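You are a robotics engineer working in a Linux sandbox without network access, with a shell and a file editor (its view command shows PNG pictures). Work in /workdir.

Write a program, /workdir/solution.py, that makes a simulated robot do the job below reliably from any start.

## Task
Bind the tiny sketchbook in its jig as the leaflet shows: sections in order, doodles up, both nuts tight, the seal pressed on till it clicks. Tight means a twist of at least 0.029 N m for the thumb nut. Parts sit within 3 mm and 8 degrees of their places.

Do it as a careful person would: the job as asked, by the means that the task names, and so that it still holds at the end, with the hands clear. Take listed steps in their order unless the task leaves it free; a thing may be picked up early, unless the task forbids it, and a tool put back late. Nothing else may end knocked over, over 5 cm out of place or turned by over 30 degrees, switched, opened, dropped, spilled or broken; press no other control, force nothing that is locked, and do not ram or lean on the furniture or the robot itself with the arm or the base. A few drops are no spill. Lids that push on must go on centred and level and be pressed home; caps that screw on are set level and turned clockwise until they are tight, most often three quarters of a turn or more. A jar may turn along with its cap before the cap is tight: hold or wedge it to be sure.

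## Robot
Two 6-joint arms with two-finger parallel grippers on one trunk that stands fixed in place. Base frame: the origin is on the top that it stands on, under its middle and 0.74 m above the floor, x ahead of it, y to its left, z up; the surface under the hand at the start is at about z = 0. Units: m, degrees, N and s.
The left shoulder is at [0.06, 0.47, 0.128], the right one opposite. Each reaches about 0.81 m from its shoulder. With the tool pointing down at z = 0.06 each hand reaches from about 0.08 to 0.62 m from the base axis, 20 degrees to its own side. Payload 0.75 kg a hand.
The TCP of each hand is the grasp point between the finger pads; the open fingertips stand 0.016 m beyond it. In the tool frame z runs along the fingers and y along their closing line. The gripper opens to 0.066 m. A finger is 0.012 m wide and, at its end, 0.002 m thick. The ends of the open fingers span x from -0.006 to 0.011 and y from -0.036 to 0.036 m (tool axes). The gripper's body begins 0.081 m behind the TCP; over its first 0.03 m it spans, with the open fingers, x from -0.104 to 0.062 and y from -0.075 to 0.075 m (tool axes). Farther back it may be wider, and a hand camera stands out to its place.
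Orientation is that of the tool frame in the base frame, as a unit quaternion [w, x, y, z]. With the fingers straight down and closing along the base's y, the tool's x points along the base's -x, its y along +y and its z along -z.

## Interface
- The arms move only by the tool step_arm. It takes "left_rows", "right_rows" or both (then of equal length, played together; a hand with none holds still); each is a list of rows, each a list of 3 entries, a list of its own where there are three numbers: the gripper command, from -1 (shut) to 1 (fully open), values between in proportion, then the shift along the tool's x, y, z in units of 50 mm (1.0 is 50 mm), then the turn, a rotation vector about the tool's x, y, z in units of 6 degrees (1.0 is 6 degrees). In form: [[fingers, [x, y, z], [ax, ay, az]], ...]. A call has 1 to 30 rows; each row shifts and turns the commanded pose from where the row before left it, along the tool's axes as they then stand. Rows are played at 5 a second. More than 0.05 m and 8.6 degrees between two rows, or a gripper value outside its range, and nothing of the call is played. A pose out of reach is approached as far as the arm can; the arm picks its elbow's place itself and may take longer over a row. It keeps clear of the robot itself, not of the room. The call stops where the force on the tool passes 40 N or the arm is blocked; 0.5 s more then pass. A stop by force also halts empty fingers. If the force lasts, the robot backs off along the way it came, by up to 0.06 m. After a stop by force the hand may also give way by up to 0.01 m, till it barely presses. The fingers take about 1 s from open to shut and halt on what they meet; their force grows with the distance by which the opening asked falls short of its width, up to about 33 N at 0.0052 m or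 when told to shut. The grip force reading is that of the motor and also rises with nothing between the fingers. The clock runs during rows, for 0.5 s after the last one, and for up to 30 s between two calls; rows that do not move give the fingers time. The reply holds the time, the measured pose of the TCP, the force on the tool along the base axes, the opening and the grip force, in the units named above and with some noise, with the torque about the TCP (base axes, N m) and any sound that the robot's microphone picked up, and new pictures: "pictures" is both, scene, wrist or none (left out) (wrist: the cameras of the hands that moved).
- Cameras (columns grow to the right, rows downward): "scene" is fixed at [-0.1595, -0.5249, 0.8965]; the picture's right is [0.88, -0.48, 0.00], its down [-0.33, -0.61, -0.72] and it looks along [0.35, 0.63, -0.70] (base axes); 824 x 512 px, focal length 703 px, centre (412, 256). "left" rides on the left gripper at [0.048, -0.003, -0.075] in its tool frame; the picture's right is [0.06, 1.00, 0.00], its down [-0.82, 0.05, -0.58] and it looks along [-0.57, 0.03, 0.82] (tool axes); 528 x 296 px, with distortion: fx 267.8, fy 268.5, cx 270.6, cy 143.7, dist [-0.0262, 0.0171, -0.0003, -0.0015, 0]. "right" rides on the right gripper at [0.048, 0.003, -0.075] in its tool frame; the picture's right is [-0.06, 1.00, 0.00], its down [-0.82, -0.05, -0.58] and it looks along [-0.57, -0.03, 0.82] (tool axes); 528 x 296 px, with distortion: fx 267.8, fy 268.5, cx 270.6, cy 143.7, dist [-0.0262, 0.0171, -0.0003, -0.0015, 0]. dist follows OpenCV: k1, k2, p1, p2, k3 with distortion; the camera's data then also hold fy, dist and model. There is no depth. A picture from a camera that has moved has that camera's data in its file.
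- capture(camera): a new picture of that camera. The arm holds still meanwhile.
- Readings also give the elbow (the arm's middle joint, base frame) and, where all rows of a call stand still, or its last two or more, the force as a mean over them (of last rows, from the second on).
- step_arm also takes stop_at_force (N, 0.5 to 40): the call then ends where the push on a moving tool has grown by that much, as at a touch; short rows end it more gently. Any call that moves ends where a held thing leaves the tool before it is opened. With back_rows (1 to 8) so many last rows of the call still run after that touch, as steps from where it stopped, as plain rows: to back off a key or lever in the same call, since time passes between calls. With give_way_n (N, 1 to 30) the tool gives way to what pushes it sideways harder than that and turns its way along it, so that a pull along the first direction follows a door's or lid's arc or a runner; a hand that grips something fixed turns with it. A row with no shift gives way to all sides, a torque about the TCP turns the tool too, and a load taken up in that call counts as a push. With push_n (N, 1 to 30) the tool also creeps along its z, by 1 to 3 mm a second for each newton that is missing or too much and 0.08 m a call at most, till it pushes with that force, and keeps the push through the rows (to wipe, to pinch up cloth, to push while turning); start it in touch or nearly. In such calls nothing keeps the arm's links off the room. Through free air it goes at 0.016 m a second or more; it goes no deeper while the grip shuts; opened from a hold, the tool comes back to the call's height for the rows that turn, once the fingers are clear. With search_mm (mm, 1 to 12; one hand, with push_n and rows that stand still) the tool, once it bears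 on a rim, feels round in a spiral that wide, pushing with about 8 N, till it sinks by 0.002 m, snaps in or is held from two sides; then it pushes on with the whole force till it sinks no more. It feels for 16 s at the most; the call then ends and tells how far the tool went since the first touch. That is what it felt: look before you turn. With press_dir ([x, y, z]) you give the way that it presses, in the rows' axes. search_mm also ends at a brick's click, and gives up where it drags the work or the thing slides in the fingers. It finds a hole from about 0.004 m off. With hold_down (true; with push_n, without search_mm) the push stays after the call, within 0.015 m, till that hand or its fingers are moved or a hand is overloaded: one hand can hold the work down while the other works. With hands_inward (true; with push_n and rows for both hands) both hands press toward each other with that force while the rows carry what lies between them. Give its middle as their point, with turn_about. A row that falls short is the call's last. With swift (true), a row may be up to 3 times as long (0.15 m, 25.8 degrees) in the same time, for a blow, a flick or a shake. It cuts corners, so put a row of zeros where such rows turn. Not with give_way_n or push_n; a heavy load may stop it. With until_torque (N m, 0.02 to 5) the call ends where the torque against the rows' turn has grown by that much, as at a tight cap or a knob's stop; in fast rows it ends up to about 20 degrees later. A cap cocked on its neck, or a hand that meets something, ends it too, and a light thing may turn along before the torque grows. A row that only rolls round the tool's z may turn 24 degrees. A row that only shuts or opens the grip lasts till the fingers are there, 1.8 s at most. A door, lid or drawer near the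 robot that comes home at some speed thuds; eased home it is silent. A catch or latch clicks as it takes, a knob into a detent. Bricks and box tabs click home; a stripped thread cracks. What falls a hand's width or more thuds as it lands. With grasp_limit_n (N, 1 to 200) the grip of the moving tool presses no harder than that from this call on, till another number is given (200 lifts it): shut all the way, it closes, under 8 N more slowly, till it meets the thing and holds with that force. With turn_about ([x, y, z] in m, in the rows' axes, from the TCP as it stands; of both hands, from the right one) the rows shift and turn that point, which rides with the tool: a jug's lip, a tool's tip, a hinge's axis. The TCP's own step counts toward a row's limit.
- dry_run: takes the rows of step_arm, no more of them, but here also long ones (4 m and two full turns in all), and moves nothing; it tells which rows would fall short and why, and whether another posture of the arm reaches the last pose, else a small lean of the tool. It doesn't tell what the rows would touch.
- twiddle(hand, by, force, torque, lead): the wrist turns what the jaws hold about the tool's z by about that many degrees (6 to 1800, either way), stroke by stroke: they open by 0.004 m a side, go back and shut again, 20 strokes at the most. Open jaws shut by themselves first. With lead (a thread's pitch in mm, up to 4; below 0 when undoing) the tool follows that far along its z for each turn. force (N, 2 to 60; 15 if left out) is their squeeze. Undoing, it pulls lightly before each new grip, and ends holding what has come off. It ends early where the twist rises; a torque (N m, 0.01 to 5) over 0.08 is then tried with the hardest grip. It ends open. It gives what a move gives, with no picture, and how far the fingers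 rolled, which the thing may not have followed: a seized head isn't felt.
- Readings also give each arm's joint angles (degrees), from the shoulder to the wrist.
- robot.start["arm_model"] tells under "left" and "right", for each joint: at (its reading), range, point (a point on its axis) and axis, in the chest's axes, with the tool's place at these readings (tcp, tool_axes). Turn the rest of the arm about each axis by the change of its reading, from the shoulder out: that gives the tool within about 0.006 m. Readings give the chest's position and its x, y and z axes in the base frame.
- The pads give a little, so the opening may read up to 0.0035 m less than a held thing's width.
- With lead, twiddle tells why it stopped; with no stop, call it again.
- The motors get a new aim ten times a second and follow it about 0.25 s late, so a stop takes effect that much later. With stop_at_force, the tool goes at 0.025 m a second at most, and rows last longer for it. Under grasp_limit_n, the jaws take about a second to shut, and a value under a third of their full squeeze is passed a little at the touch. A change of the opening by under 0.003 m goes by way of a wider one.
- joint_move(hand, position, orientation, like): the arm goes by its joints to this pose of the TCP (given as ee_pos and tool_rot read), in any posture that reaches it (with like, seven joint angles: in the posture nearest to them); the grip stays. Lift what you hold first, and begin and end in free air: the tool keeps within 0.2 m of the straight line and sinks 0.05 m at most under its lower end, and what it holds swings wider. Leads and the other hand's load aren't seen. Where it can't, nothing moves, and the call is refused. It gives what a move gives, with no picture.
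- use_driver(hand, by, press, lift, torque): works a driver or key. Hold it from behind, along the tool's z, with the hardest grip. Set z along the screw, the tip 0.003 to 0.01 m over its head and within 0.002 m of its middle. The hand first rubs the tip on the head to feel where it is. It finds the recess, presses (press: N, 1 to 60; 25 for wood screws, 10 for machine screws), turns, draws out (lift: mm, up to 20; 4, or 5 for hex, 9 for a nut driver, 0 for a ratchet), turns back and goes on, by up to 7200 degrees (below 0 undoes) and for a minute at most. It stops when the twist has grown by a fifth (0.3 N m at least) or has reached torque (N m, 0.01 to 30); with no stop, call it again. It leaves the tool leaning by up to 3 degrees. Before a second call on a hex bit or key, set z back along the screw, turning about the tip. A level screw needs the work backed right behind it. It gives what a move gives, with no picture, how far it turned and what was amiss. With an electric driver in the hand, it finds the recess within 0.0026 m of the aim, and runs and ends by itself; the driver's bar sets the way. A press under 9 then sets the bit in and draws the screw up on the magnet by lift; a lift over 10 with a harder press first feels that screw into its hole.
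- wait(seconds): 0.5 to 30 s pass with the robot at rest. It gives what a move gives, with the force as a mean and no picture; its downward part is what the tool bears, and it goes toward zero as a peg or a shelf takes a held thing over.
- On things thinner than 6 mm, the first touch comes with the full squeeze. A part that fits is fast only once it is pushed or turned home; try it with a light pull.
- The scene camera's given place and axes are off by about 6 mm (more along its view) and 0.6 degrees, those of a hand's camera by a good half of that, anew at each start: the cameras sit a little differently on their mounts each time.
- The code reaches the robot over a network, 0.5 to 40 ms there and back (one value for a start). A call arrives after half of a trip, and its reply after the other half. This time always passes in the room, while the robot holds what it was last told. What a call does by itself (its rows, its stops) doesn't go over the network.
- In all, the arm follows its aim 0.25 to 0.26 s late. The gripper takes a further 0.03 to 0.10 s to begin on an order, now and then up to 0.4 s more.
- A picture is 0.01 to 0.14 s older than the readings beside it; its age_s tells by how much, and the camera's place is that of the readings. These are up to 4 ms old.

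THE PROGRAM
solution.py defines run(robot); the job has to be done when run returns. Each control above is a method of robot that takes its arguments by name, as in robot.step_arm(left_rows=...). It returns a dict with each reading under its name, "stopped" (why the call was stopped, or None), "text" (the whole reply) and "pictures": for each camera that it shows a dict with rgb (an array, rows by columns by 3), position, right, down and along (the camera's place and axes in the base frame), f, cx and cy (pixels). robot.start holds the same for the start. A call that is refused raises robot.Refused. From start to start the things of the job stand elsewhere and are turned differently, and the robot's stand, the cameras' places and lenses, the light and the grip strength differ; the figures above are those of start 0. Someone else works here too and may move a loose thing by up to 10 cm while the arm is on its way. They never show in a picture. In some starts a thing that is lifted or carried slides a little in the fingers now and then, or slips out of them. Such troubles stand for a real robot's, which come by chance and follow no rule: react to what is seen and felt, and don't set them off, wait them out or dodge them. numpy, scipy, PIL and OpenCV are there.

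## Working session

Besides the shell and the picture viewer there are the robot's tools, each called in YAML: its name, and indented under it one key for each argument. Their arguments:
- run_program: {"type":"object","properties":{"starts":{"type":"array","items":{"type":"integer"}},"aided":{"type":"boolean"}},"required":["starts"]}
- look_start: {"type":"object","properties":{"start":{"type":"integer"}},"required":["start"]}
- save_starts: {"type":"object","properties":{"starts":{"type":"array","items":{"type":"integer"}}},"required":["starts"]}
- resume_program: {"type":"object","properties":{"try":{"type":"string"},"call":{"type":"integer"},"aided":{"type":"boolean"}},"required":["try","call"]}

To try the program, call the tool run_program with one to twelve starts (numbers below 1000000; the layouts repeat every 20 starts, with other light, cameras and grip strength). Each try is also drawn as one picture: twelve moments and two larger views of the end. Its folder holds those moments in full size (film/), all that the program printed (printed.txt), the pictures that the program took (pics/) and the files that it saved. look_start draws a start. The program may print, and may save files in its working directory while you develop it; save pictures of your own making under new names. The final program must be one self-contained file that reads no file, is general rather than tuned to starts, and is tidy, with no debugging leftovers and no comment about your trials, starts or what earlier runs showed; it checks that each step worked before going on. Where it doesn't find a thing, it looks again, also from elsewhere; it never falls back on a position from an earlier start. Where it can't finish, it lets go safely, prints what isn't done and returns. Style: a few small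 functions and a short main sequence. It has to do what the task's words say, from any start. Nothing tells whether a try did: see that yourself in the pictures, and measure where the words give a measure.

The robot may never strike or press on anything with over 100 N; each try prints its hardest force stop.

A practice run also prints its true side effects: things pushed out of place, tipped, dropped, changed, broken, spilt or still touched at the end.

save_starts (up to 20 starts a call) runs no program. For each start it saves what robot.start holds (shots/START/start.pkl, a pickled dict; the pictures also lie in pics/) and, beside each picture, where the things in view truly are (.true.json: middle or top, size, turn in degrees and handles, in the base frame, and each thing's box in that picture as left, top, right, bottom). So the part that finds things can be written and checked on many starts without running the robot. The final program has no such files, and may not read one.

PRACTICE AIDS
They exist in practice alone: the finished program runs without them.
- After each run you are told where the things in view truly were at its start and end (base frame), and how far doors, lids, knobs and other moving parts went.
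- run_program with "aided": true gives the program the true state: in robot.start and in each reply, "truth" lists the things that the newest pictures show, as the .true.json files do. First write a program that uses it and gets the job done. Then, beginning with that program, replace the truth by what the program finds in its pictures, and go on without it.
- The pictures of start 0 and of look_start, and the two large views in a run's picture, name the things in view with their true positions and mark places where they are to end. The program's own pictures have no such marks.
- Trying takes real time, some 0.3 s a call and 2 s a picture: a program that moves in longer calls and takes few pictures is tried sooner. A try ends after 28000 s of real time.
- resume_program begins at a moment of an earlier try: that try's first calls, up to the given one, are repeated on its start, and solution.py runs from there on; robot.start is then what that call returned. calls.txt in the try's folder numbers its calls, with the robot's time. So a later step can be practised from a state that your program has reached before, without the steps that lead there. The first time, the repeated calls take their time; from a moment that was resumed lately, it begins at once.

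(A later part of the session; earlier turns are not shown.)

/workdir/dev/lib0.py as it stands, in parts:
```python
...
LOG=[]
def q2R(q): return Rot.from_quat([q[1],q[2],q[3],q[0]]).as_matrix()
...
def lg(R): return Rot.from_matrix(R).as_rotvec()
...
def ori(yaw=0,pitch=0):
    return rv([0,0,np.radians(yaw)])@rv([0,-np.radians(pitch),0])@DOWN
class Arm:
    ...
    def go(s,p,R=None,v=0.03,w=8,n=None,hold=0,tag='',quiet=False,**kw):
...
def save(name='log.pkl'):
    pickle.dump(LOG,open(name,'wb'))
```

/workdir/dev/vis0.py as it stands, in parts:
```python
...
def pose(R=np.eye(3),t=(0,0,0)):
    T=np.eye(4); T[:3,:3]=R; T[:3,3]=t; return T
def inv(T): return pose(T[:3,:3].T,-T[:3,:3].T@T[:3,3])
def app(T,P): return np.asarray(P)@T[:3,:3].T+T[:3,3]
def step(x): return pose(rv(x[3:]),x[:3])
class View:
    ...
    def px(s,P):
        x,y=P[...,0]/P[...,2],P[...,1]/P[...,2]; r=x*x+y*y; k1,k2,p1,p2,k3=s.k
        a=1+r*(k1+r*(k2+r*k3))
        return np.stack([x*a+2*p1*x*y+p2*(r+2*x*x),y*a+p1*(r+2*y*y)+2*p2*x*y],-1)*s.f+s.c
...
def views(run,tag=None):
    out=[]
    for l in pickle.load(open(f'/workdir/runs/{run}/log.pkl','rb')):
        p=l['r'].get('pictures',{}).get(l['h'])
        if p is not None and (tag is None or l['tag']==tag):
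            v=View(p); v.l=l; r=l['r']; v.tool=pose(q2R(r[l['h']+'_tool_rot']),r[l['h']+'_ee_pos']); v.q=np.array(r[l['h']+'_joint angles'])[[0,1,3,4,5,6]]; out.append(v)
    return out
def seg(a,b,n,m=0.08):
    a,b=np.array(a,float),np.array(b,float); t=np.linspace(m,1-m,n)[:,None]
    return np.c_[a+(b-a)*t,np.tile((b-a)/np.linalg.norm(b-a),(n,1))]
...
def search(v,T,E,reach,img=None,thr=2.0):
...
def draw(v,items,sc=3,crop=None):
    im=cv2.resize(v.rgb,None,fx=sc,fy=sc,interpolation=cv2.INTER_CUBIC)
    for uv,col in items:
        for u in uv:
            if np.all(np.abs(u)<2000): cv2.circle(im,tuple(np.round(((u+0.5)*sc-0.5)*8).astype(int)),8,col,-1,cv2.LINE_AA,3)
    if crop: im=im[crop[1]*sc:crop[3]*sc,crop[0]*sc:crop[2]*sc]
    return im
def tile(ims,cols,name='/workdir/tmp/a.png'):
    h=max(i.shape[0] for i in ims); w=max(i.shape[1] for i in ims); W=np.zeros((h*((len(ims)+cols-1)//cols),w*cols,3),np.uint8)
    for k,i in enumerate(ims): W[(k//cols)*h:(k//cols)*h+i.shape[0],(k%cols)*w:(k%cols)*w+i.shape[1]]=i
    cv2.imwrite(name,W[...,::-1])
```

View /workdir/tmp/a.png

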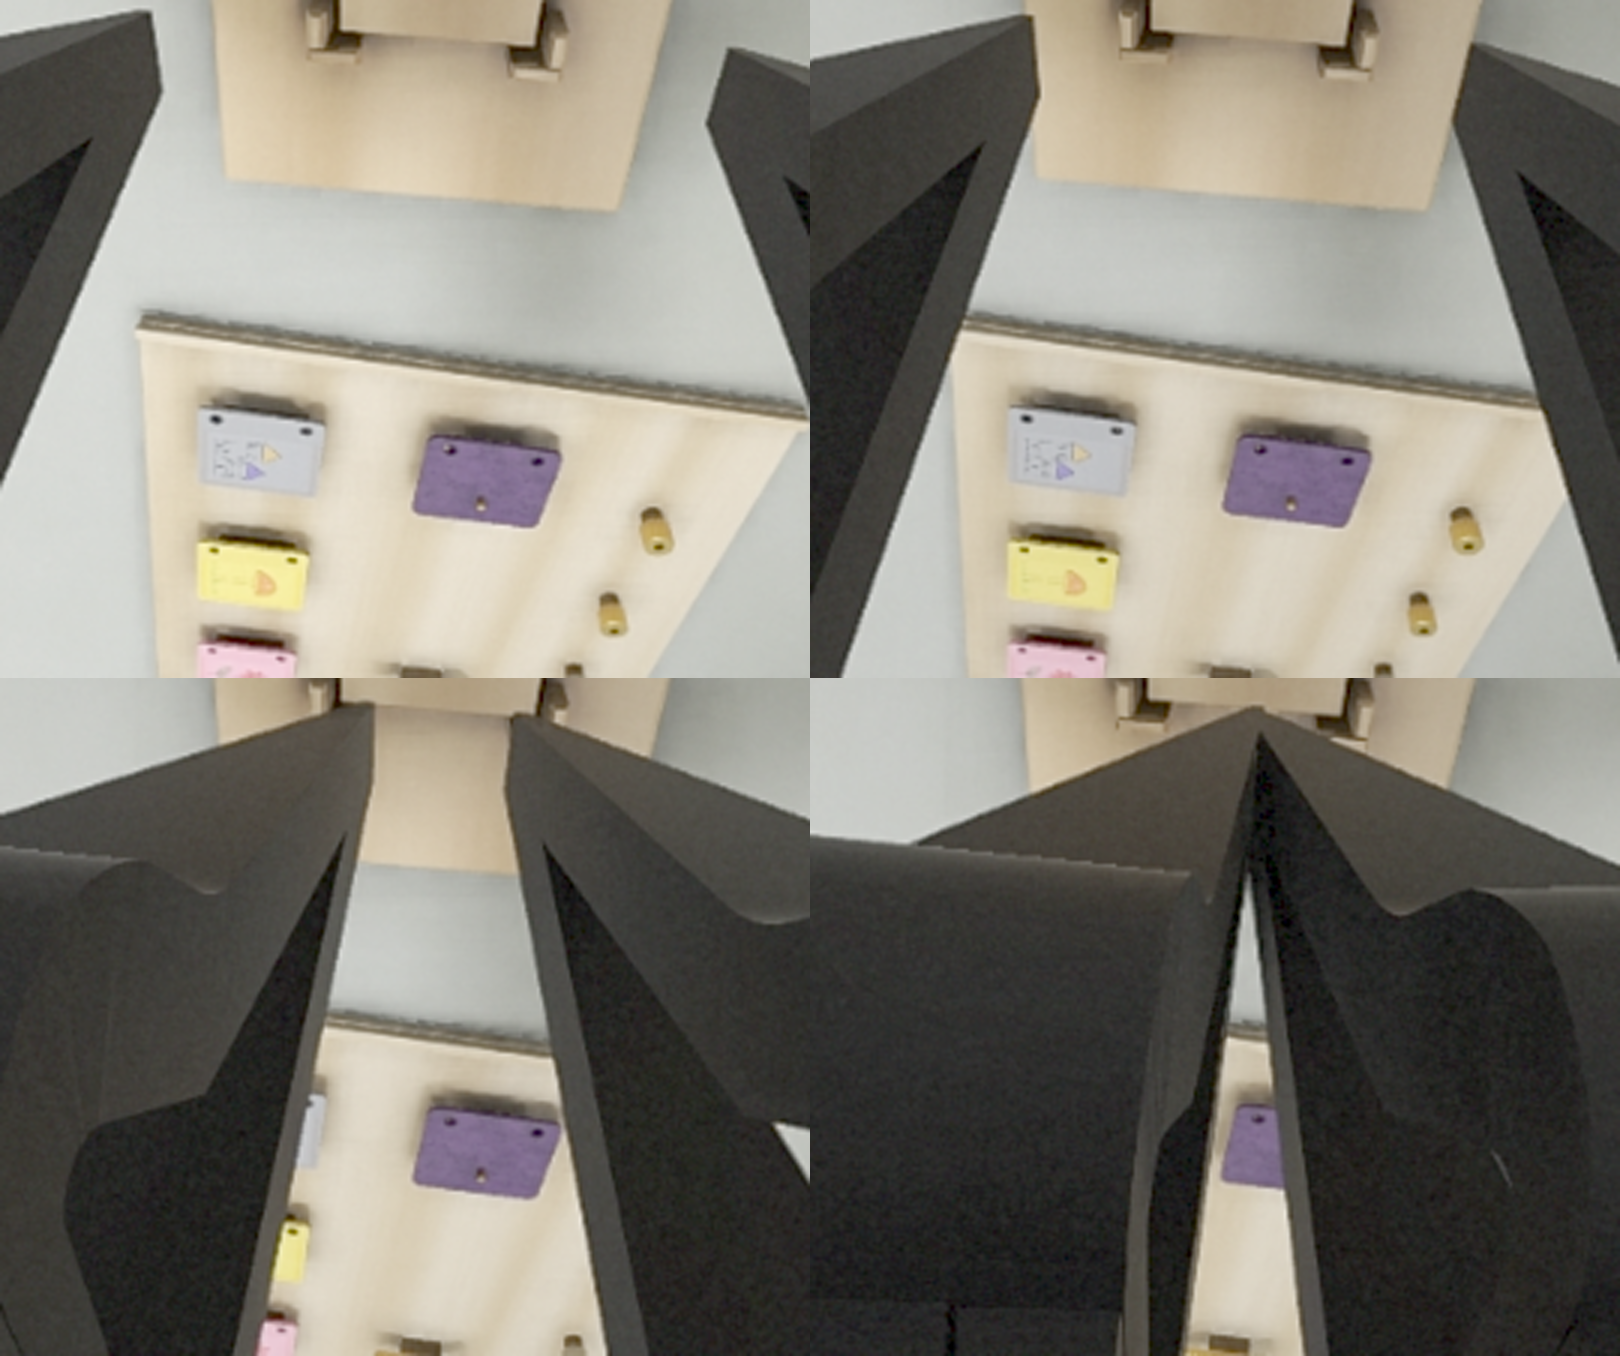

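```bash
cd /workdir/dev; cat > fing.py <<'E'
from vis0 import *
from scipy.optimize import least_squares
V=views('004_start0','fing'); V=[V[i] for i in (0,1,2,3,6)]
def model(g,w,L=0.03):
    xa,xb,z,th,d2x,d2y,d3x,d3y,xa2,za2=g[:10]; out=[]
    for s in(-1,1):
        y=s*w/2
        out+=[seg((xa,y,z),(xb,y,z),8,0.15),seg((xb,y,z),(xb+d2x*L,y+s*d2y*L,z-L),14),seg((xa2,y+s*th,za2),(xa2+d3x*L,y+s*(th+d3y*L),za2-L),14)]
    return np.vstack(out)
g=np.array([.0133,.0036,.013,.002,-0.1,0,0.1,0.5,.0133,.013])
T0=inv(inv(V[0].tool)@V[0].T)@pose(t=(0,0.001,0))
W=[v.l['r']['left_grip_width'] for v in V]
# hand-picked points to start from
pts={0:[((0,480),1,-1),((810,395),1,1),((0,35),2,-1),((810,62),2,1)],3:[((237,678),1,-1),((624,678),1,1),((0,135),2,-1),((810,142),2,1)]}
def f0(x):
    gg=g.copy(); gg[4:8]=x; o=[]
    for k,l in pts.items():
        for uv,e,s in l:
            E=model(gg,W[k]); E=E[:36] if s<0 else E[36:]; E=E[8:22] if e==1 else E[22:]
            a,b=V[k].px(app(T0,E[[0,-1],:3])); d=(b-a)/np.linalg.norm(b-a); p=np.array(uv)/3+[130,70]-a; o.append(d[0]*p[1]-d[1]*p[0])
    return o
g[4:8]=least_squares(f0,g[4:8]).x; print(g)
T=T0
for reach in(6,4,3,2,2):
    S=[search(v,T,model(g,w),reach,np.log(v.img.mean(2)+25)*50) for v,w in zip(V,W)]
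    def f(x):
        TT=T0@step(np.r_[0,x[10],0,x[11],0,x[12]])
        return np.r_[np.concatenate([((v.px(app(TT,model(x,w)[ok,:3]))-q[ok])*n[ok]).sum(1) for v,w,(q,n,ok,b) in zip(V,W,S)]),(x[3]-0.002)*1e3,(x[9]-x[2])*1e3,(x[8]-x[0])*300]
    r=least_squares(f,np.r_[g,0,0,0],loss='cauchy',f_scale=reach/4,x_scale=0.01); g=r.x[:10]; x=r.x; T=T0@step(np.r_[0,x[10],0,x[11],0,x[12]])
    print(r.x,np.median(abs(r.fun)),np.percentile(abs(r.fun),90))
tile([draw(v,[(v.px(app(T,model(g,w)[:,:3])),(0,255,0))],2,(60,50,470,220)) for v,w in zip(V[:4],W)],2)
res=[]
for s in range(20):
    st=pickle.load(open(f'../shots/{s}/start.pkl','rb'))
    for h in('left','right'):
        v=View(st['pictures'][h]); M=inv(pose(q2R(st[h+'_tool_rot']),st[h+'_ee_pos']))@v.T
        E=model(g,st[h+'_grip_width']); x=np.r_[-0.004,0,0.002,0,0,0]; im=np.log(v.img.mean(2)+25)*50
        for reach in(25,16,10,6,3,2):
            q,n,ok,b=search(v,inv(M)@step(x),E,reach,im)
            r=least_squares(lambda x:np.r_[((v.px(app(inv(M)@step(x),E[ok,:3]))-q[ok])*n[ok]).sum(1),x[3:]*(50 if reach<5 else 1000)],x,loss='cauchy',f_scale=reach/4,x_scale=0.01); x=r.x
        print(s,h,np.round(M[:3,3]*1e3,1),np.round(np.degrees(lg(M[:3,:3])),1),v.f,np.round(x[:3]*1e3,1),np.round(np.degrees(x[3:]),2),ok.sum(),np.round(np.percentile(abs(r.fun),80),2)); res.append(x)
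res=np.array(res); print(res.mean(0),np.median(res,0),res.std(0))
E
python3 fing.py
```

```text
[ 0.0133  0.0036  0.013   0.002  -0.384   0.1246  0.243   0.3201  0.0133  0.013 ]
[ 0.0128  0.0034  0.013   0.0022 -0.3358  0.0912  0.2136  0.4055  0.0132  0.0131  0.0007  0.0049  0.005 ] 0.08719198127919842 0.24537410547570018
[ 0.0132  0.0034  0.0129  0.0021 -0.3362  0.0918  0.2094  0.4194  0.0132  0.013   0.0007  0.0052  0.0054] 0.0782997539721087 0.2097788341180533
[ 0.0133  0.0034  0.0129  0.002  -0.337   0.0921  0.2077  0.4259  0.0133  0.013   0.0007  0.0052  0.0053] 0.07808271486404852 0.21424087952252235
[ 0.0133  0.0035  0.0129  0.0021 -0.337   0.0921  0.208   0.4239  0.0132  0.013   0.0007  0.005   0.0052] 0.07894414625732356 0.2000018544355684
[ 0.0133  0.0034  0.0129  0.002  -0.3366  0.092   0.2076  0.4259  0.0133  0.0129  0.0007  0.005   0.0052] 0.07802533753731736 0.20536114061230387
0 left [ 48.4  -3.2 -74.4] [-28.1 -26.5  83.7] [267.8 268.5] [ 0.5  1.5 -0.1] [0.19 0.03 0.27] 71 0.19
0 right [ 47.8   3.5 -74. ] [-26.9 -28.6  90.2] [267.8 268.5] [-9.8  0.7  7.8] [-0.23  0.21 -0.04] 71 0.1
1 left [ 48.2  -2.7 -73.8] [-28.1 -26.4  83.6] [267.8 268.5] [-8.9 -2.2  2.8] [ 0.04  0.21 -0.13] 70 0.15
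1 right [ 47.3   3.1 -73.7] [-26.9 -28.5  90.1] [267.8 268.5] [-8.9 -0.4  4.5] [-0.05  0.51 -0.19] 72 0.14
2 left [ 48.   -3.2 -74.1] [-28.1 -26.6  83.6] [267.8 268.5] [-8.7 -2.2  3.5] [-0.17 -0.37 -0.13] 68 0.17
2 right [ 48.8   2.7 -73.7] [-27.  -28.6  90.2] [267.8 268.5] [-6.  -2.7 -4.5] [-0.17 -0.11 -0.11] 70 0.14
3 left [ 48.1  -2.6 -74.3] [-28.1 -26.5  83.6] [267.8 268.5] [-0.8  1.8  2.8] [-0.05  0.36  0.06] 68 0.14
3 right [ 47.3   2.8 -74.1] [-27.  -28.6  90.2] [267.8 268.5] [-9.  -0.1  7.2] [-0.16 -0.25  0.07] 70 0.13
4 left [ 48.   -2.8 -74.2] [-28.  -26.4  83.5] [267.8 268.5] [-8.3  1.9  4.5] [-0.05  0.07 -0.32] 69 0.14
4 right [ 47.9   3.2 -73.5] [-26.8 -28.6  90.2] [267.8 268.5] [-7.8 -0.3  5.7] [-0.25 -0.04  0.17] 69 0.2
5 left [ 47.9  -3.  -74.3] [-28.1 -26.4  83.7] [267.8 268.5] [-4.8 -2.3  6.4] [-0.07  0.51  0.22] 70 0.12
5 right [ 48.9   2.9 -73.5] [-26.9 -28.5  90.3] [267.8 268.5] [-0.5 -1.2 -4.5] [-0.37  0.21 -0.53] 71 0.17
6 left [ 47.8  -3.2 -74.1] [-28.2 -26.4  83.7] [267.8 268.5] [-2.2 -0.4 -0.3] [-0.24 -0.09  0.46] 70 0.2
6 right [ 48.6   2.9 -73.5] [-26.9 -28.5  90.2] [267.8 268.5] [-4.8  4.2  6.6] [-0.43  0.14  0.14] 72 0.12
7 left [ 47.5  -3.3 -73.8] [-28.  -26.5  83.6] [267.8 268.5] [-4.9 -1.8  7.6] [ 0.02  0.22 -0.06] 70 0.18
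7 right [ 48.4   2.8 -73.6] [-26.9 -28.5  90.2] [267.8 268.5] [-3.7 -0.6  1.1] [-0.28  0.08 -0.39] 72 0.15
8 left [ 48.   -3.2 -74.1] [-28.1 -26.5  83.6] [267.8 268.5] [0.8 2.7 0.2] [-0.16  0.18  0.16] 70 0.15
8 right [ 47.9   3.1 -74.1] [-26.9 -28.5  90.3] [267.8 268.5] [-6.2  1.1  5.6] [-0.19  0.08  0.2 ] 65 0.21
9 left [ 47.8  -3.3 -74.3] [-28.  -26.4  83.6] [267.8 268.5] [-4.9  6.2  3.5] [ 0.31  0.57 -0.1 ] 67 0.17
9 right [ 48.3   2.7 -74.2] [-26.8 -28.5  90.3] [267.8 268.5] [-2.1 -0.1  1.1] [-0.18  0.01 -0.29] 71 0.12
10 left [ 47.7  -3.1 -74.2] [-28.1 -26.6  83.6] [267.8 268.5] [-8.6 -2.7  6.5] [ 0.53 -0.05 -0.1 ] 70 0.15
10 right [ 48.2   2.6 -73.9] [-26.9 -28.6  90.2] [267.8 268.5] [-8.7  3.2  5.5] [-0.5  -0.13  0.05] 69 0.16
11 left [ 46.7  -2.6 -73.2] [-28.  -26.4  83.6] [267.8 268.5] [-10.2  -3.   11.6] [-0.07  0.4   0.46] 70 0.14
11 right [ 47.4   2.4 -73.8] [-26.8 -28.4  90.3] [267.8 268.5] [-9.6 -1.5  9.6] [-0.27  0.15 -0.48] 72 0.11
12 left [ 48.1  -2.5 -74.3] [-28.1 -26.5  83.7] [267.8 268.5] [-0.6  0.7 -5.4] [ 0.26  0.02 -0.27] 71 0.16
12 right [ 47.4   2.8 -73.7] [-26.9 -28.6  90.3] [267.8 268.5] [-5.9  0.2 -2. ] [-0.23 -0.14  0.  ] 56 0.44
13 left [ 48.   -2.6 -74. ] [-28.1 -26.4  83.6] [267.8 268.5] [-7.9  0.8  7. ] [-0.14 -0.19  0.13] 71 0.14
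13 right [ 47.3   2.5 -73.5] [-26.8 -28.5  90.2] [267.8 268.5] [-8.2  0.   2.2] [-0.47  0.4  -0.11] 71 0.13
14 left [ 48.2  -2.8 -74.2] [-27.9 -26.5  83.6] [267.8 268.5] [-4.2 -2.4 -0.2] [-0.21  0.31  0.21] 70 0.18
14 right [ 47.2   3.1 -73.8] [-26.8 -28.5  90.1] [267.8 268.5] [-5.1 -1.5  7.3] [ 0.16  0.22 -0.25] 72 0.11
15 left [ 47.8  -2.9 -74.1] [-27.9 -26.6  83.7] [267.8 268.5] [-4.1  3.1  1.2] [ 0.47  0.73 -0.11] 71 0.2
15 right [ 48.3   2.9 -73.6] [-26.9 -28.6  90.3] [267.8 268.5] [-3.1 -1.2  0.7] [-0.63  0.01 -0.23] 70 0.16
16 left [ 48.2  -2.5 -74. ] [-28.2 -26.3  83.6] [267.8 268.5] [-7.3 -0.6  9.8] [-0.31  0.09  0.22] 68 0.17
16 right [ 47.7   3.2 -73.7] [-27.  -28.5  90.3] [267.8 268.5] [-1.   4.1 -0.5] [-0.19  0.56 -0.35] 70 0.13
17 left [ 48.3  -2.9 -74.3] [-28.1 -26.4  83.6] [267.8 268.5] [-4.2 -4.   4. ] [0.22 0.23 0.03] 69 0.15
17 right [ 47.4   3.5 -73.8] [-26.8 -28.4  90.2] [267.8 268.5] [-3.1  7.1 -0.6] [-0.31  0.38 -0.34] 69 0.16
18 left [ 47.8  -3.1 -74.2] [-28.1 -26.5  83.7] [267.8 268.5] [-1.7 -2.7 -2.9] [-0.12  0.06  0.13] 71 0.15
18 right [ 48.2   2.5 -73.9] [-26.9 -28.5  90.4] [267.8 268.5] [-8.1  3.5  4. ] [-0.1   0.37 -0.41] 67 0.2
19 left [ 47.7  -2.5 -74. ] [-28.1 -26.5  83.7] [267.8 268.5] [-4.1  4.7  4.3] [ 0.1   0.41 -0.23] 69 0.19
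19 right [ 47.6   2.4 -73.5] [-26.8 -28.6  90.3] [267.8 268.5] [-6.5 -0.2  9.6] [ 0.17  0.07 -0.12] 69 0.15
[-0.0053  0.0003  0.0033 -0.0018  0.0028 -0.001 ] [-0.005  -0.0002  0.0037 -0.0028  0.0025 -0.0018] [0.0031 0.0026 0.0041 0.0043 0.0042 0.0042]
```

View /workdir/tmp/a.png

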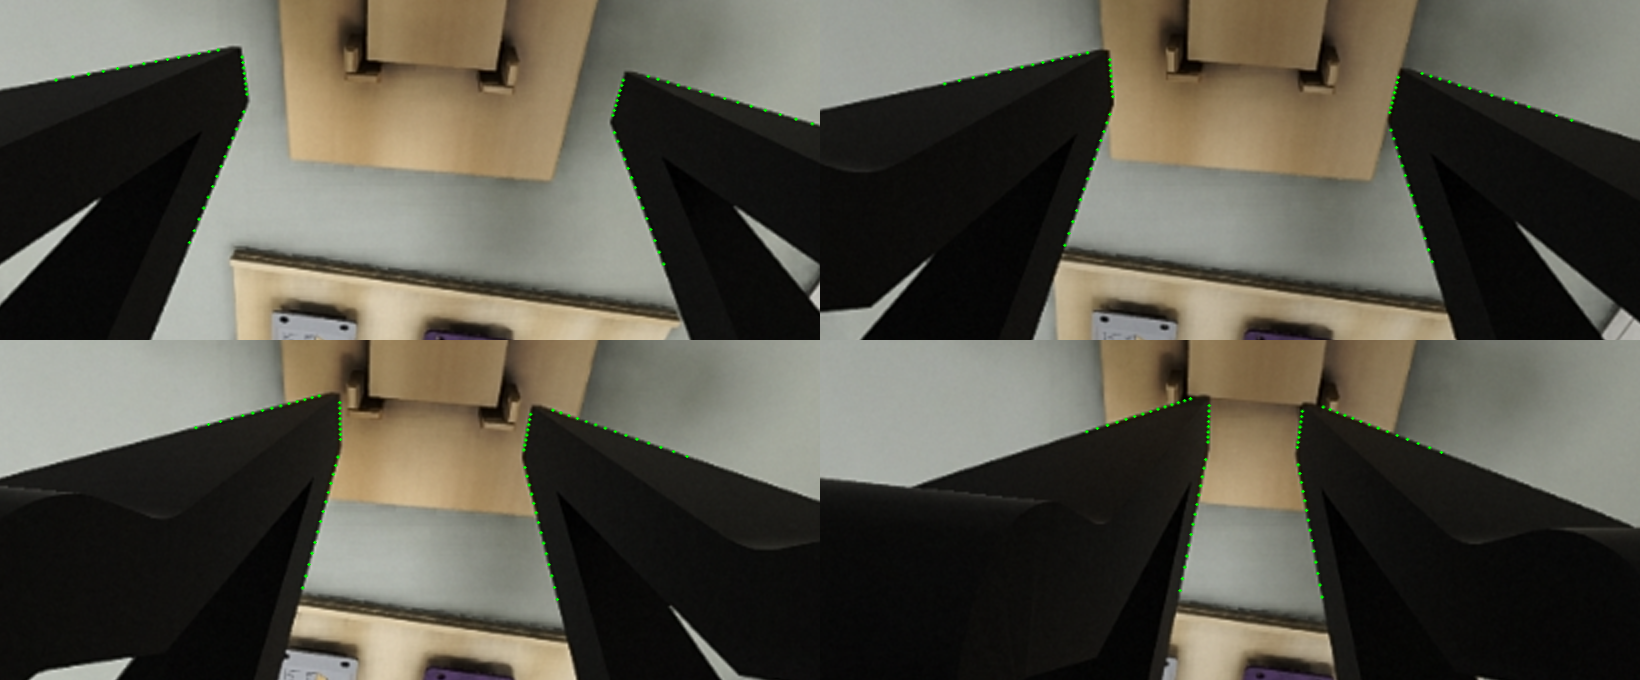

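```bash
cd /workdir/dev
cat > e3.py <<'E'
def run(robot):
    L=Arm(robot,'left'); R=Arm(robot,'right')
    things={}
    def note(r):
        for t in r.get('truth',[]):
            if 'centre' in t: things[(t['name'],tuple(np.round(t['centre'],2)))]=t
    note(robot.start)
    R.go([0.33,-0.40,0.22],ori(15,0),quiet=True)
    for y in (0.50,0.33,0.16):
        note(L.go([0.22,y,0.2],ori(0,-15),pictures='wrist',tag='survey',hold=1,quiet=True))
    def visit(A,names,side):
        for t in list(things.values()):
            c=np.array(t['centre'])
            if t['name'] not in names or (c[1]>0.08)!=side: continue
            yaw=t['yaw']
            if t['name']=='back cover':
                az=np.degrees(np.arctan2(c[1]-0.47,c[0]-0.06))
                yaw=(yaw-az+90)%180-90+az
                A.go(c+[0,0,0.13],ori(yaw,0),pictures='wrist',tag=t['name'],quiet=True); LOG[-1]['t']=t
            if t['name']=='binding jig': c=c+[0,0.015,0.035]
            if not side: yaw+=180
            A.go(c+[0,0,0.10],ori(yaw,0),quiet=True)
            A.go(c+[0,0,0.06 if t['name']=='back cover' else 0.05],pictures='wrist',tag=t['name'],hold=1,quiet=True); LOG[-1]['t']=t
            A.go(c+[0,0,0.10],quiet=True)
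    visit(L,('back cover','page section','binding jig'),True)
    L.go([0.3,0.4,0.2],ori(0,0),quiet=True)
    for y in (-0.2,-0.05):
        note(R.go([0.24,y,0.2],ori(0,-15),pictures='wrist',tag='survey',hold=1,quiet=True))
    visit(R,('page section','front cover','spine strip','thumb nut','round seal'),False)
    for t in things.values():
        if 'leaflet' in t['name']: print(t)
    LOG[0]['things']=list(things.values()); LOG[0]['start']=robot.start
    save()
E
cat lib0.py e3.py > ../solution.py
```

```text
(no output)
```

run_program:
  starts: [2,3,8,10,11,16]
  aided: true

```text
start 2: the program ran to its end; ended at 67 s after 50 calls; force stops 0; side effects: none; picture: runs/005_start2/film.png
truly, at the start (base frame, m): back cover middle [0.203, 0.403, 0.017], turned -41.0 degrees; page section middle [0.348, 0.421, 0.016], turned -96.0 degrees; page section middle [0.286, -0.164, 0.016], turned -88.0 degrees; page section middle [0.273, 0.507, 0.016], turned -96.0 degrees; page section middle [0.283, -0.086, 0.016], turned -88.0 degrees; page section middle [0.34, 0.343, 0.016], turned -96.0 degrees; page section middle [0.256, 0.352, 0.016], turned -96.0 degrees; page section middle [0.28, -0.008, 0.016], turned -88.0 degrees; front cover middle [0.364, -0.005, 0.018], turned -88.0 degrees; spine strip middle [0.37, -0.161, 0.017], turned -88.0 degrees; thumb nut middle [0.436, -0.02, 0.017], turned -88.0 degrees; yellow t-shirt middle [0.311, -0.429, 0.037], its own corners (two of the hem, then the upper outer ends) [[0.23, -0.384, 0.002], [0.398, -0.36, 0.012], [0.376, -0.414, 0.001], [0.276, -0.43, 0.001]], the middle of its top edge [0.398, -0.489, 0.006], 19% lying open; binding parts board middle [0.338, 0.422, 0.008],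 turned -96.0 degrees; binding jig middle [0.31, 0.15, 0.02], turned -90.0 degrees; binding parts board middle [0.357, -0.083, 0.008], turned -88.0 degrees
truly, at the end (base frame, m): back cover middle [0.203, 0.403, 0.017], turned -41.0 degrees; page section middle [0.348, 0.421, 0.016], turned -96.0 degrees; page section middle [0.286, -0.164, 0.016], turned -88.0 degrees; page section middle [0.273, 0.507, 0.016], turned -96.0 degrees; page section middle [0.283, -0.086, 0.016], turned -88.0 degrees; page section middle [0.34, 0.343, 0.016], turned -96.0 degrees; page section middle [0.256, 0.352, 0.016], turned -96.0 degrees; page section middle [0.28, -0.008, 0.016], turned -88.0 degrees; front cover middle [0.364, -0.005, 0.018], turned -88.0 degrees; spine strip middle [0.37, -0.161, 0.017], turned -88.0 degrees; thumb nut middle [0.436, -0.02, 0.017], turned -88.0 degrees; thumb nut middle [0.439, -0.08, 0.017], turned -88.0 degrees; round seal middle [0.441, -0.14, 0.016], turned -88.0 degrees; binding parts board middle [0.357, -0.083, 0.008], turned -88.0 degrees; binding parts board middle [0.338, 0.422, 0.008], turned -96.0 degrees; binding jig middle [0.31, 0.15, 0.02], turned -90.0 degrees
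{'name': 'binding leaflet', 'centre': [0.623, 0.168, 0.133], 'size': [0.42, 0.193, 0.265], 'yaw': -89.0, 'tilt': 0, 'foot_top_z': [0.0, 0.265]}

start 3: the program ran to its end; ended at 67 s after 50 calls; force stops 0; side effects: none; picture: runs/005_start3/film.png
truly, at the start (base frame, m): back cover middle [0.266, 0.486, 0.03], turned 136.0 degrees; page section middle [0.373, 0.417, 0.016], turned -80.0 degrees; page section middle [0.255, -0.168, 0.016], turned -94.0 degrees; page section middle [0.277, 0.48, 0.016], turned -80.0 degrees; page section middle [0.26, -0.09, 0.016], turned -94.0 degrees; page section middle [0.386, 0.34, 0.016], turned -80.0 degrees; page section middle [0.303, 0.326, 0.016], turned -80.0 degrees; page section middle [0.266, -0.013, 0.016], turned -94.0 degrees; front cover middle [0.349, -0.018, 0.018], turned -94.0 degrees; spine strip middle [0.339, -0.174, 0.017], turned -94.0 degrees; thumb nut middle [0.42, -0.041, 0.017], turned -94.0 degrees; thumb nut middle [0.416, -0.101, 0.017], turned -94.0 degrees; round seal middle [0.412, -0.161, 0.016], turned -94.0 degrees; yellow t-shirt middle [0.311, -0.429, 0.037], its own corners (two of the hem, then the upper outer ends) [[0.23, -0.384, 0.002], [0.398, -0.36, 0.012], [0.376, -0.414, 0.001], [0.276, -0.43, 0.001]], the middle of its top edge [0.398, -0.489, 0.006], 19% lying open; binding parts board middle [0.363, 0.415, 0.008], turned -80.0 degrees; binding jig middle [0.31, 0.15, 0.02], turned -90.0 degrees
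truly, at the end (base frame, m): back cover middle [0.266, 0.486, 0.03], turned 136.0 degrees; page section middle [0.373, 0.417, 0.016], turned -80.0 degrees; page section middle [0.255, -0.168, 0.016], turned -94.0 degrees; page section middle [0.277, 0.48, 0.016], turned -80.0 degrees; page section middle [0.26, -0.09, 0.016], turned -94.0 degrees; page section middle [0.386, 0.34, 0.016], turned -80.0 degrees; page section middle [0.303, 0.326, 0.016], turned -80.0 degrees; page section middle [0.266, -0.013, 0.016], turned -94.0 degrees; front cover middle [0.349, -0.018, 0.018], turned -94.0 degrees; spine strip middle [0.339, -0.174, 0.017], turned -94.0 degrees; thumb nut middle [0.42, -0.041, 0.017], turned -94.0 degrees; thumb nut middle [0.416, -0.101, 0.017], turned -94.0 degrees; round seal middle [0.412, -0.161, 0.016], turned -94.0 degrees; binding parts board middle [0.334, -0.095, 0.008], turned -94.0 degrees; binding parts board middle [0.363, 0.415, 0.008], turned -80.0 degrees; yellow t-shirt middle [0.311, -0.429, 0.037], its own corners (two of the hem, then the upper outer ends) [[0.23, -0.384, 0.002], [0.398, -0.36, 0.012], [0.376, -0.414, 0.001], [0.276, -0.43, 0.001]], the middle of its top edge [0.398, -0.489, 0.006], 19% lying open

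start 8: the program ran to its end; ended at 68 s after 50 calls; force stops 0; side effects: none; picture: runs/005_start8/film.png
truly, at the start (base frame, m): back cover middle [0.237, 0.484, 0.028], turned 61.0 degrees; page section middle [0.34, 0.425, 0.016], turned -90.0 degrees; page section middle [0.263, -0.176, 0.016], turned -96.0 degrees; page section middle [0.255, 0.499, 0.024], turned -91.0 degrees; page section middle [0.272, -0.099, 0.016], turned -96.0 degrees; page section middle [0.34, 0.347, 0.016], turned -90.0 degrees; page section middle [0.256, 0.347, 0.016], turned -90.0 degrees; page section middle [0.281, -0.021, 0.016], turned -96.0 degrees; front cover middle [0.364, -0.031, 0.018], turned -96.0 degrees; spine strip middle [0.347, -0.186, 0.017], turned -96.0 degrees; thumb nut middle [0.434, -0.057, 0.017], turned -96.0 degrees; thumb nut middle [0.427, -0.116, 0.017], turned -96.0 degrees; round seal middle [0.42, -0.176, 0.016], turned -96.0 degrees; yellow t-shirt middle [0.311, -0.429, 0.037], its own corners (two of the hem, then the upper outer ends) [[0.23, -0.384, 0.002], [0.398, -0.36, 0.012], [0.376, -0.414, 0.001], [0.276, -0.43, 0.001]], the middle of its top edge [0.398, -0.489, 0.006], 19% lying open; binding parts board middle [0.33, 0.425, 0.008], turned -90.0 degrees; binding jig middle [0.31, 0.15, 0.02], turned -90.0 degrees
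truly, at the end (base frame, m): back cover middle [0.237, 0.484, 0.028], turned 61.0 degrees; page section middle [0.34, 0.425, 0.016], turned -90.0 degrees; page section middle [0.263, -0.176, 0.016], turned -96.0 degrees; page section middle [0.255, 0.499, 0.024], turned -91.0 degrees; page section middle [0.272, -0.099, 0.016], turned -96.0 degrees; page section middle [0.34, 0.347, 0.016], turned -90.0 degrees; page section middle [0.256, 0.347, 0.016], turned -90.0 degrees; page section middle [0.281, -0.021, 0.016], turned -96.0 degrees; front cover middle [0.364, -0.031, 0.018], turned -96.0 degrees; spine strip middle [0.347, -0.186, 0.017], turned -96.0 degrees; thumb nut middle [0.434, -0.057, 0.017], turned -96.0 degrees; thumb nut middle [0.427, -0.116, 0.017], turned -96.0 degrees; round seal middle [0.42, -0.176, 0.016], turned -96.0 degrees; binding parts board middle [0.345, -0.107, 0.008], turned -96.0 degrees; binding parts board middle [0.33, 0.425, 0.008], turned -90.0 degrees; yellow t-shirt middle [0.311, -0.429, 0.037], its own corners (two of the hem, then the upper outer ends) [[0.23, -0.384, 0.002], [0.398, -0.36, 0.012], [0.376, -0.414, 0.001], [0.276, -0.43, 0.001]], the middle of its top edge [0.398, -0.489, 0.006], 19% lying open

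start 10: the program ran to its end; ended at 68 s after 50 calls; force stops 0; side effects: none; picture: runs/005_start10/film.png
truly, at the start (base frame, m): back cover middle [0.232, 0.517, 0.023], turned 104.0 degrees; page section middle [0.348, 0.397, 0.016], turned -90.0 degrees; page section middle [0.287, -0.172, 0.016], turned -97.0 degrees; page section middle [0.265, 0.476, 0.016], turned -90.0 degrees; page section middle [0.296, -0.095, 0.016], turned -97.0 degrees; page section middle [0.348, 0.319, 0.016], turned -90.0 degrees; page section middle [0.264, 0.32, 0.016], turned -90.0 degrees; page section middle [0.305, -0.017, 0.016], turned -97.0 degrees; front cover middle [0.388, -0.027, 0.018], turned -97.0 degrees; spine strip middle [0.37, -0.182, 0.017], turned -97.0 degrees; thumb nut middle [0.458, -0.054, 0.017], turned -97.0 degrees; thumb nut middle [0.451, -0.113, 0.017], turned -97.0 degrees; round seal middle [0.444, -0.173, 0.016], turned -97.0 degrees; binding parts board middle [0.369, -0.103, 0.008], turned -97.0 degrees; binding jig middle [0.31, 0.15, 0.02], turned -90.0 degrees; binding parts board middle [0.338, 0.397, 0.008], turned -90.0 degrees
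truly, at the end (base frame, m): back cover middle [0.232, 0.517, 0.023], turned 104.0 degrees; page section middle [0.348, 0.397, 0.016], turned -90.0 degrees; page section middle [0.287, -0.172, 0.016], turned -97.0 degrees; page section middle [0.265, 0.476, 0.016], turned -90.0 degrees; page section middle [0.296, -0.095, 0.016], turned -97.0 degrees; page section middle [0.348, 0.319, 0.016], turned -90.0 degrees; page section middle [0.264, 0.32, 0.016], turned -90.0 degrees; page section middle [0.305, -0.017, 0.016], turned -97.0 degrees; front cover middle [0.388, -0.027, 0.018], turned -97.0 degrees; spine strip middle [0.37, -0.182, 0.017], turned -97.0 degrees; thumb nut middle [0.458, -0.054, 0.017], turned -97.0 degrees; thumb nut middle [0.451, -0.113, 0.017], turned -97.0 degrees; round seal middle [0.444, -0.173, 0.016], turned -97.0 degrees; binding parts board middle [0.369, -0.103, 0.008], turned -97.0 degrees; binding parts board middle [0.338, 0.397, 0.008], turned -90.0 degrees; binding jig middle [0.31, 0.15, 0.02], turned -90.0 degrees

start 11: the program ran to its end; ended at 70 s after 50 calls; force stops 0; side effects: none; picture: runs/005_start11/film.png
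truly, at the start (base frame, m): back cover middle [0.323, 0.235, 0.024], turned -121.0 degrees; page section middle [0.368, 0.359, 0.016], turned -85.0 degrees; page section middle [0.293, -0.239, 0.016], turned -92.0 degrees; page section middle [0.278, 0.43, 0.016], turned -85.0 degrees; page section middle [0.295, -0.161, 0.016], turned -92.0 degrees; page section middle [0.374, 0.281, 0.016], turned -85.0 degrees; page section middle [0.29, 0.274, 0.018], turned -85.0 degrees; page section middle [0.298, -0.083, 0.016], turned -92.0 degrees; front cover middle [0.382, -0.086, 0.018], turned -92.0 degrees; spine strip middle [0.377, -0.242, 0.017], turned -92.0 degrees; thumb nut middle [0.453, -0.106, 0.017], turned -92.0 degrees; thumb nut middle [0.451, -0.166, 0.017], turned -92.0 degrees; round seal middle [0.449, -0.226, 0.016], turned -92.0 degrees; binding parts board middle [0.369, -0.164, 0.008], turned -92.0 degrees; binding jig middle [0.31, 0.1, 0.02], turned -90.0 degrees; binding parts board middle [0.358, 0.358, 0.008], turned -85.0 degrees
truly, at the end (base frame, m): back cover middle [0.323, 0.235, 0.024], turned -121.0 degrees; page section middle [0.368, 0.359, 0.016], turned -85.0 degrees; page section middle [0.293, -0.239, 0.016], turned -92.0 degrees; page section middle [0.278, 0.43, 0.016], turned -85.0 degrees; page section middle [0.295, -0.161, 0.016], turned -92.0 degrees; page section middle [0.374, 0.281, 0.016], turned -85.0 degrees; page section middle [0.29, 0.274, 0.018], turned -85.0 degrees; page section middle [0.298, -0.083, 0.016], turned -92.0 degrees; front cover middle [0.382, -0.086, 0.018], turned -92.0 degrees; spine strip middle [0.377, -0.242, 0.017], turned -92.0 degrees; thumb nut middle [0.453, -0.106, 0.017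], turned -92.0 degrees; thumb nut middle [0.451, -0.166, 0.017], turned -92.0 degrees; round seal middle [0.449, -0.226, 0.016], turned -92.0 degrees; binding parts board middle [0.369, -0.164, 0.008], turned -92.0 degrees; binding parts board middle [0.358, 0.358, 0.008], turned -85.0 degrees; binding jig middle [0.31, 0.1, 0.02], turned -90.0 degrees

start 16: the program ran to its end; ended at 68 s after 50 calls; force stops 0; side effects: none; picture: runs/005_start16/film.png
truly, at the start (base frame, m): back cover middle [0.383, 0.408, 0.025], turned -8.0 degrees; page section middle [0.347, 0.408, 0.02], turned -97.0 degrees; page section middle [0.263, -0.148, 0.016], turned -96.0 degrees; page section middle [0.271, 0.495, 0.016], turned -97.0 degrees; page section middle [0.271, -0.07, 0.016], turned -96.0 degrees; page section middle [0.337, 0.331, 0.016], turned -97.0 degrees; page section middle [0.253, 0.34, 0.016], turned -97.0 degrees; page section middle [0.279, 0.007, 0.016], turned -96.0 degrees; front cover middle [0.362, -0.001, 0.018], turned -96.0 degrees; spine strip middle [0.347, -0.156, 0.017], turned -96.0 degrees; thumb nut middle [0.432, -0.026, 0.017], turned -96.0 degrees; thumb nut middle [0.426, -0.086, 0.017], turned -96.0 degrees; round seal middle [0.42, -0.146, 0.016], turned -96.0 degrees; yellow t-shirt middle [0.311, -0.429, 0.037], its own corners (two of the hem, then the upper outer ends) [[0.23, -0.384, 0.002], [0.398, -0.36, 0.012], [0.376, -0.414, 0.001], [0.276, -0.43, 0.001]], the middle of its top edge [0.398, -0.489, 0.006], 19% lying open; binding parts board middle [0.336, 0.409, 0.008], turned -97.0 degrees; binding jig middle [0.31, 0.15, 0.02], turned -90.0 degrees
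truly, at the end (base frame, m): back cover middle [0.383, 0.408, 0.025], turned -8.0 degrees; page section middle [0.347, 0.408, 0.02], turned -97.0 degrees; page section middle [0.263, -0.148, 0.016], turned -96.0 degrees; page section middle [0.271, 0.495, 0.016], turned -97.0 degrees; page section middle [0.271, -0.07, 0.016], turned -96.0 degrees; page section middle [0.337, 0.331, 0.016], turned -97.0 degrees; page section middle [0.253, 0.34, 0.016], turned -97.0 degrees; page section middle [0.279, 0.007, 0.016], turned -96.0 degrees; front cover middle [0.362, -0.001, 0.018], turned -96.0 degrees; spine strip middle [0.347, -0.156, 0.017], turned -96.0 degrees; thumb nut middle [0.432, -0.026, 0.017], turned -96.0 degrees; thumb nut middle [0.426, -0.086, 0.017], turned -96.0 degrees; round seal middle [0.42, -0.146, 0.016], turned -96.0 degrees; binding parts board middle [0.344, -0.078, 0.008], turned -96.0 degrees; binding parts board middle [0.336, 0.409, 0.008], turned -97.0 degrees; yellow t-shirt middle [0.311, -0.429, 0.037], its own corners (two of the hem, then the upper outer ends) [[0.23, -0.384, 0.002], [0.398, -0.36, 0.012], [0.376, -0.414, 0.001], [0.276, -0.43, 0.001]], the middle of its top edge [0.398, -0.489, 0.006], 19% lying open
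```

```bash
cd /workdir/dev; python3 - <<'E'
from vis0 import *
ims=[]
for s in (2,3,8,10,11,16):
    V=views(f'005_start{s}','back cover')
    for v in V: ims.append(cv2.resize(v.rgb[0:170,140:400],None,fx=1.5,fy=1.5,interpolation=cv2.INTER_CUBIC))
tile(ims,4)
ims=[]
for s in (2,10,16):
    ims+=[v.rgb for v in views(f'005_start{s}','survey')]
tile([ims[i+5*k] for i in range(5) for k in range(3)],3,'/workdir/tmp/b.png')
E
```

```text
(no output)
```

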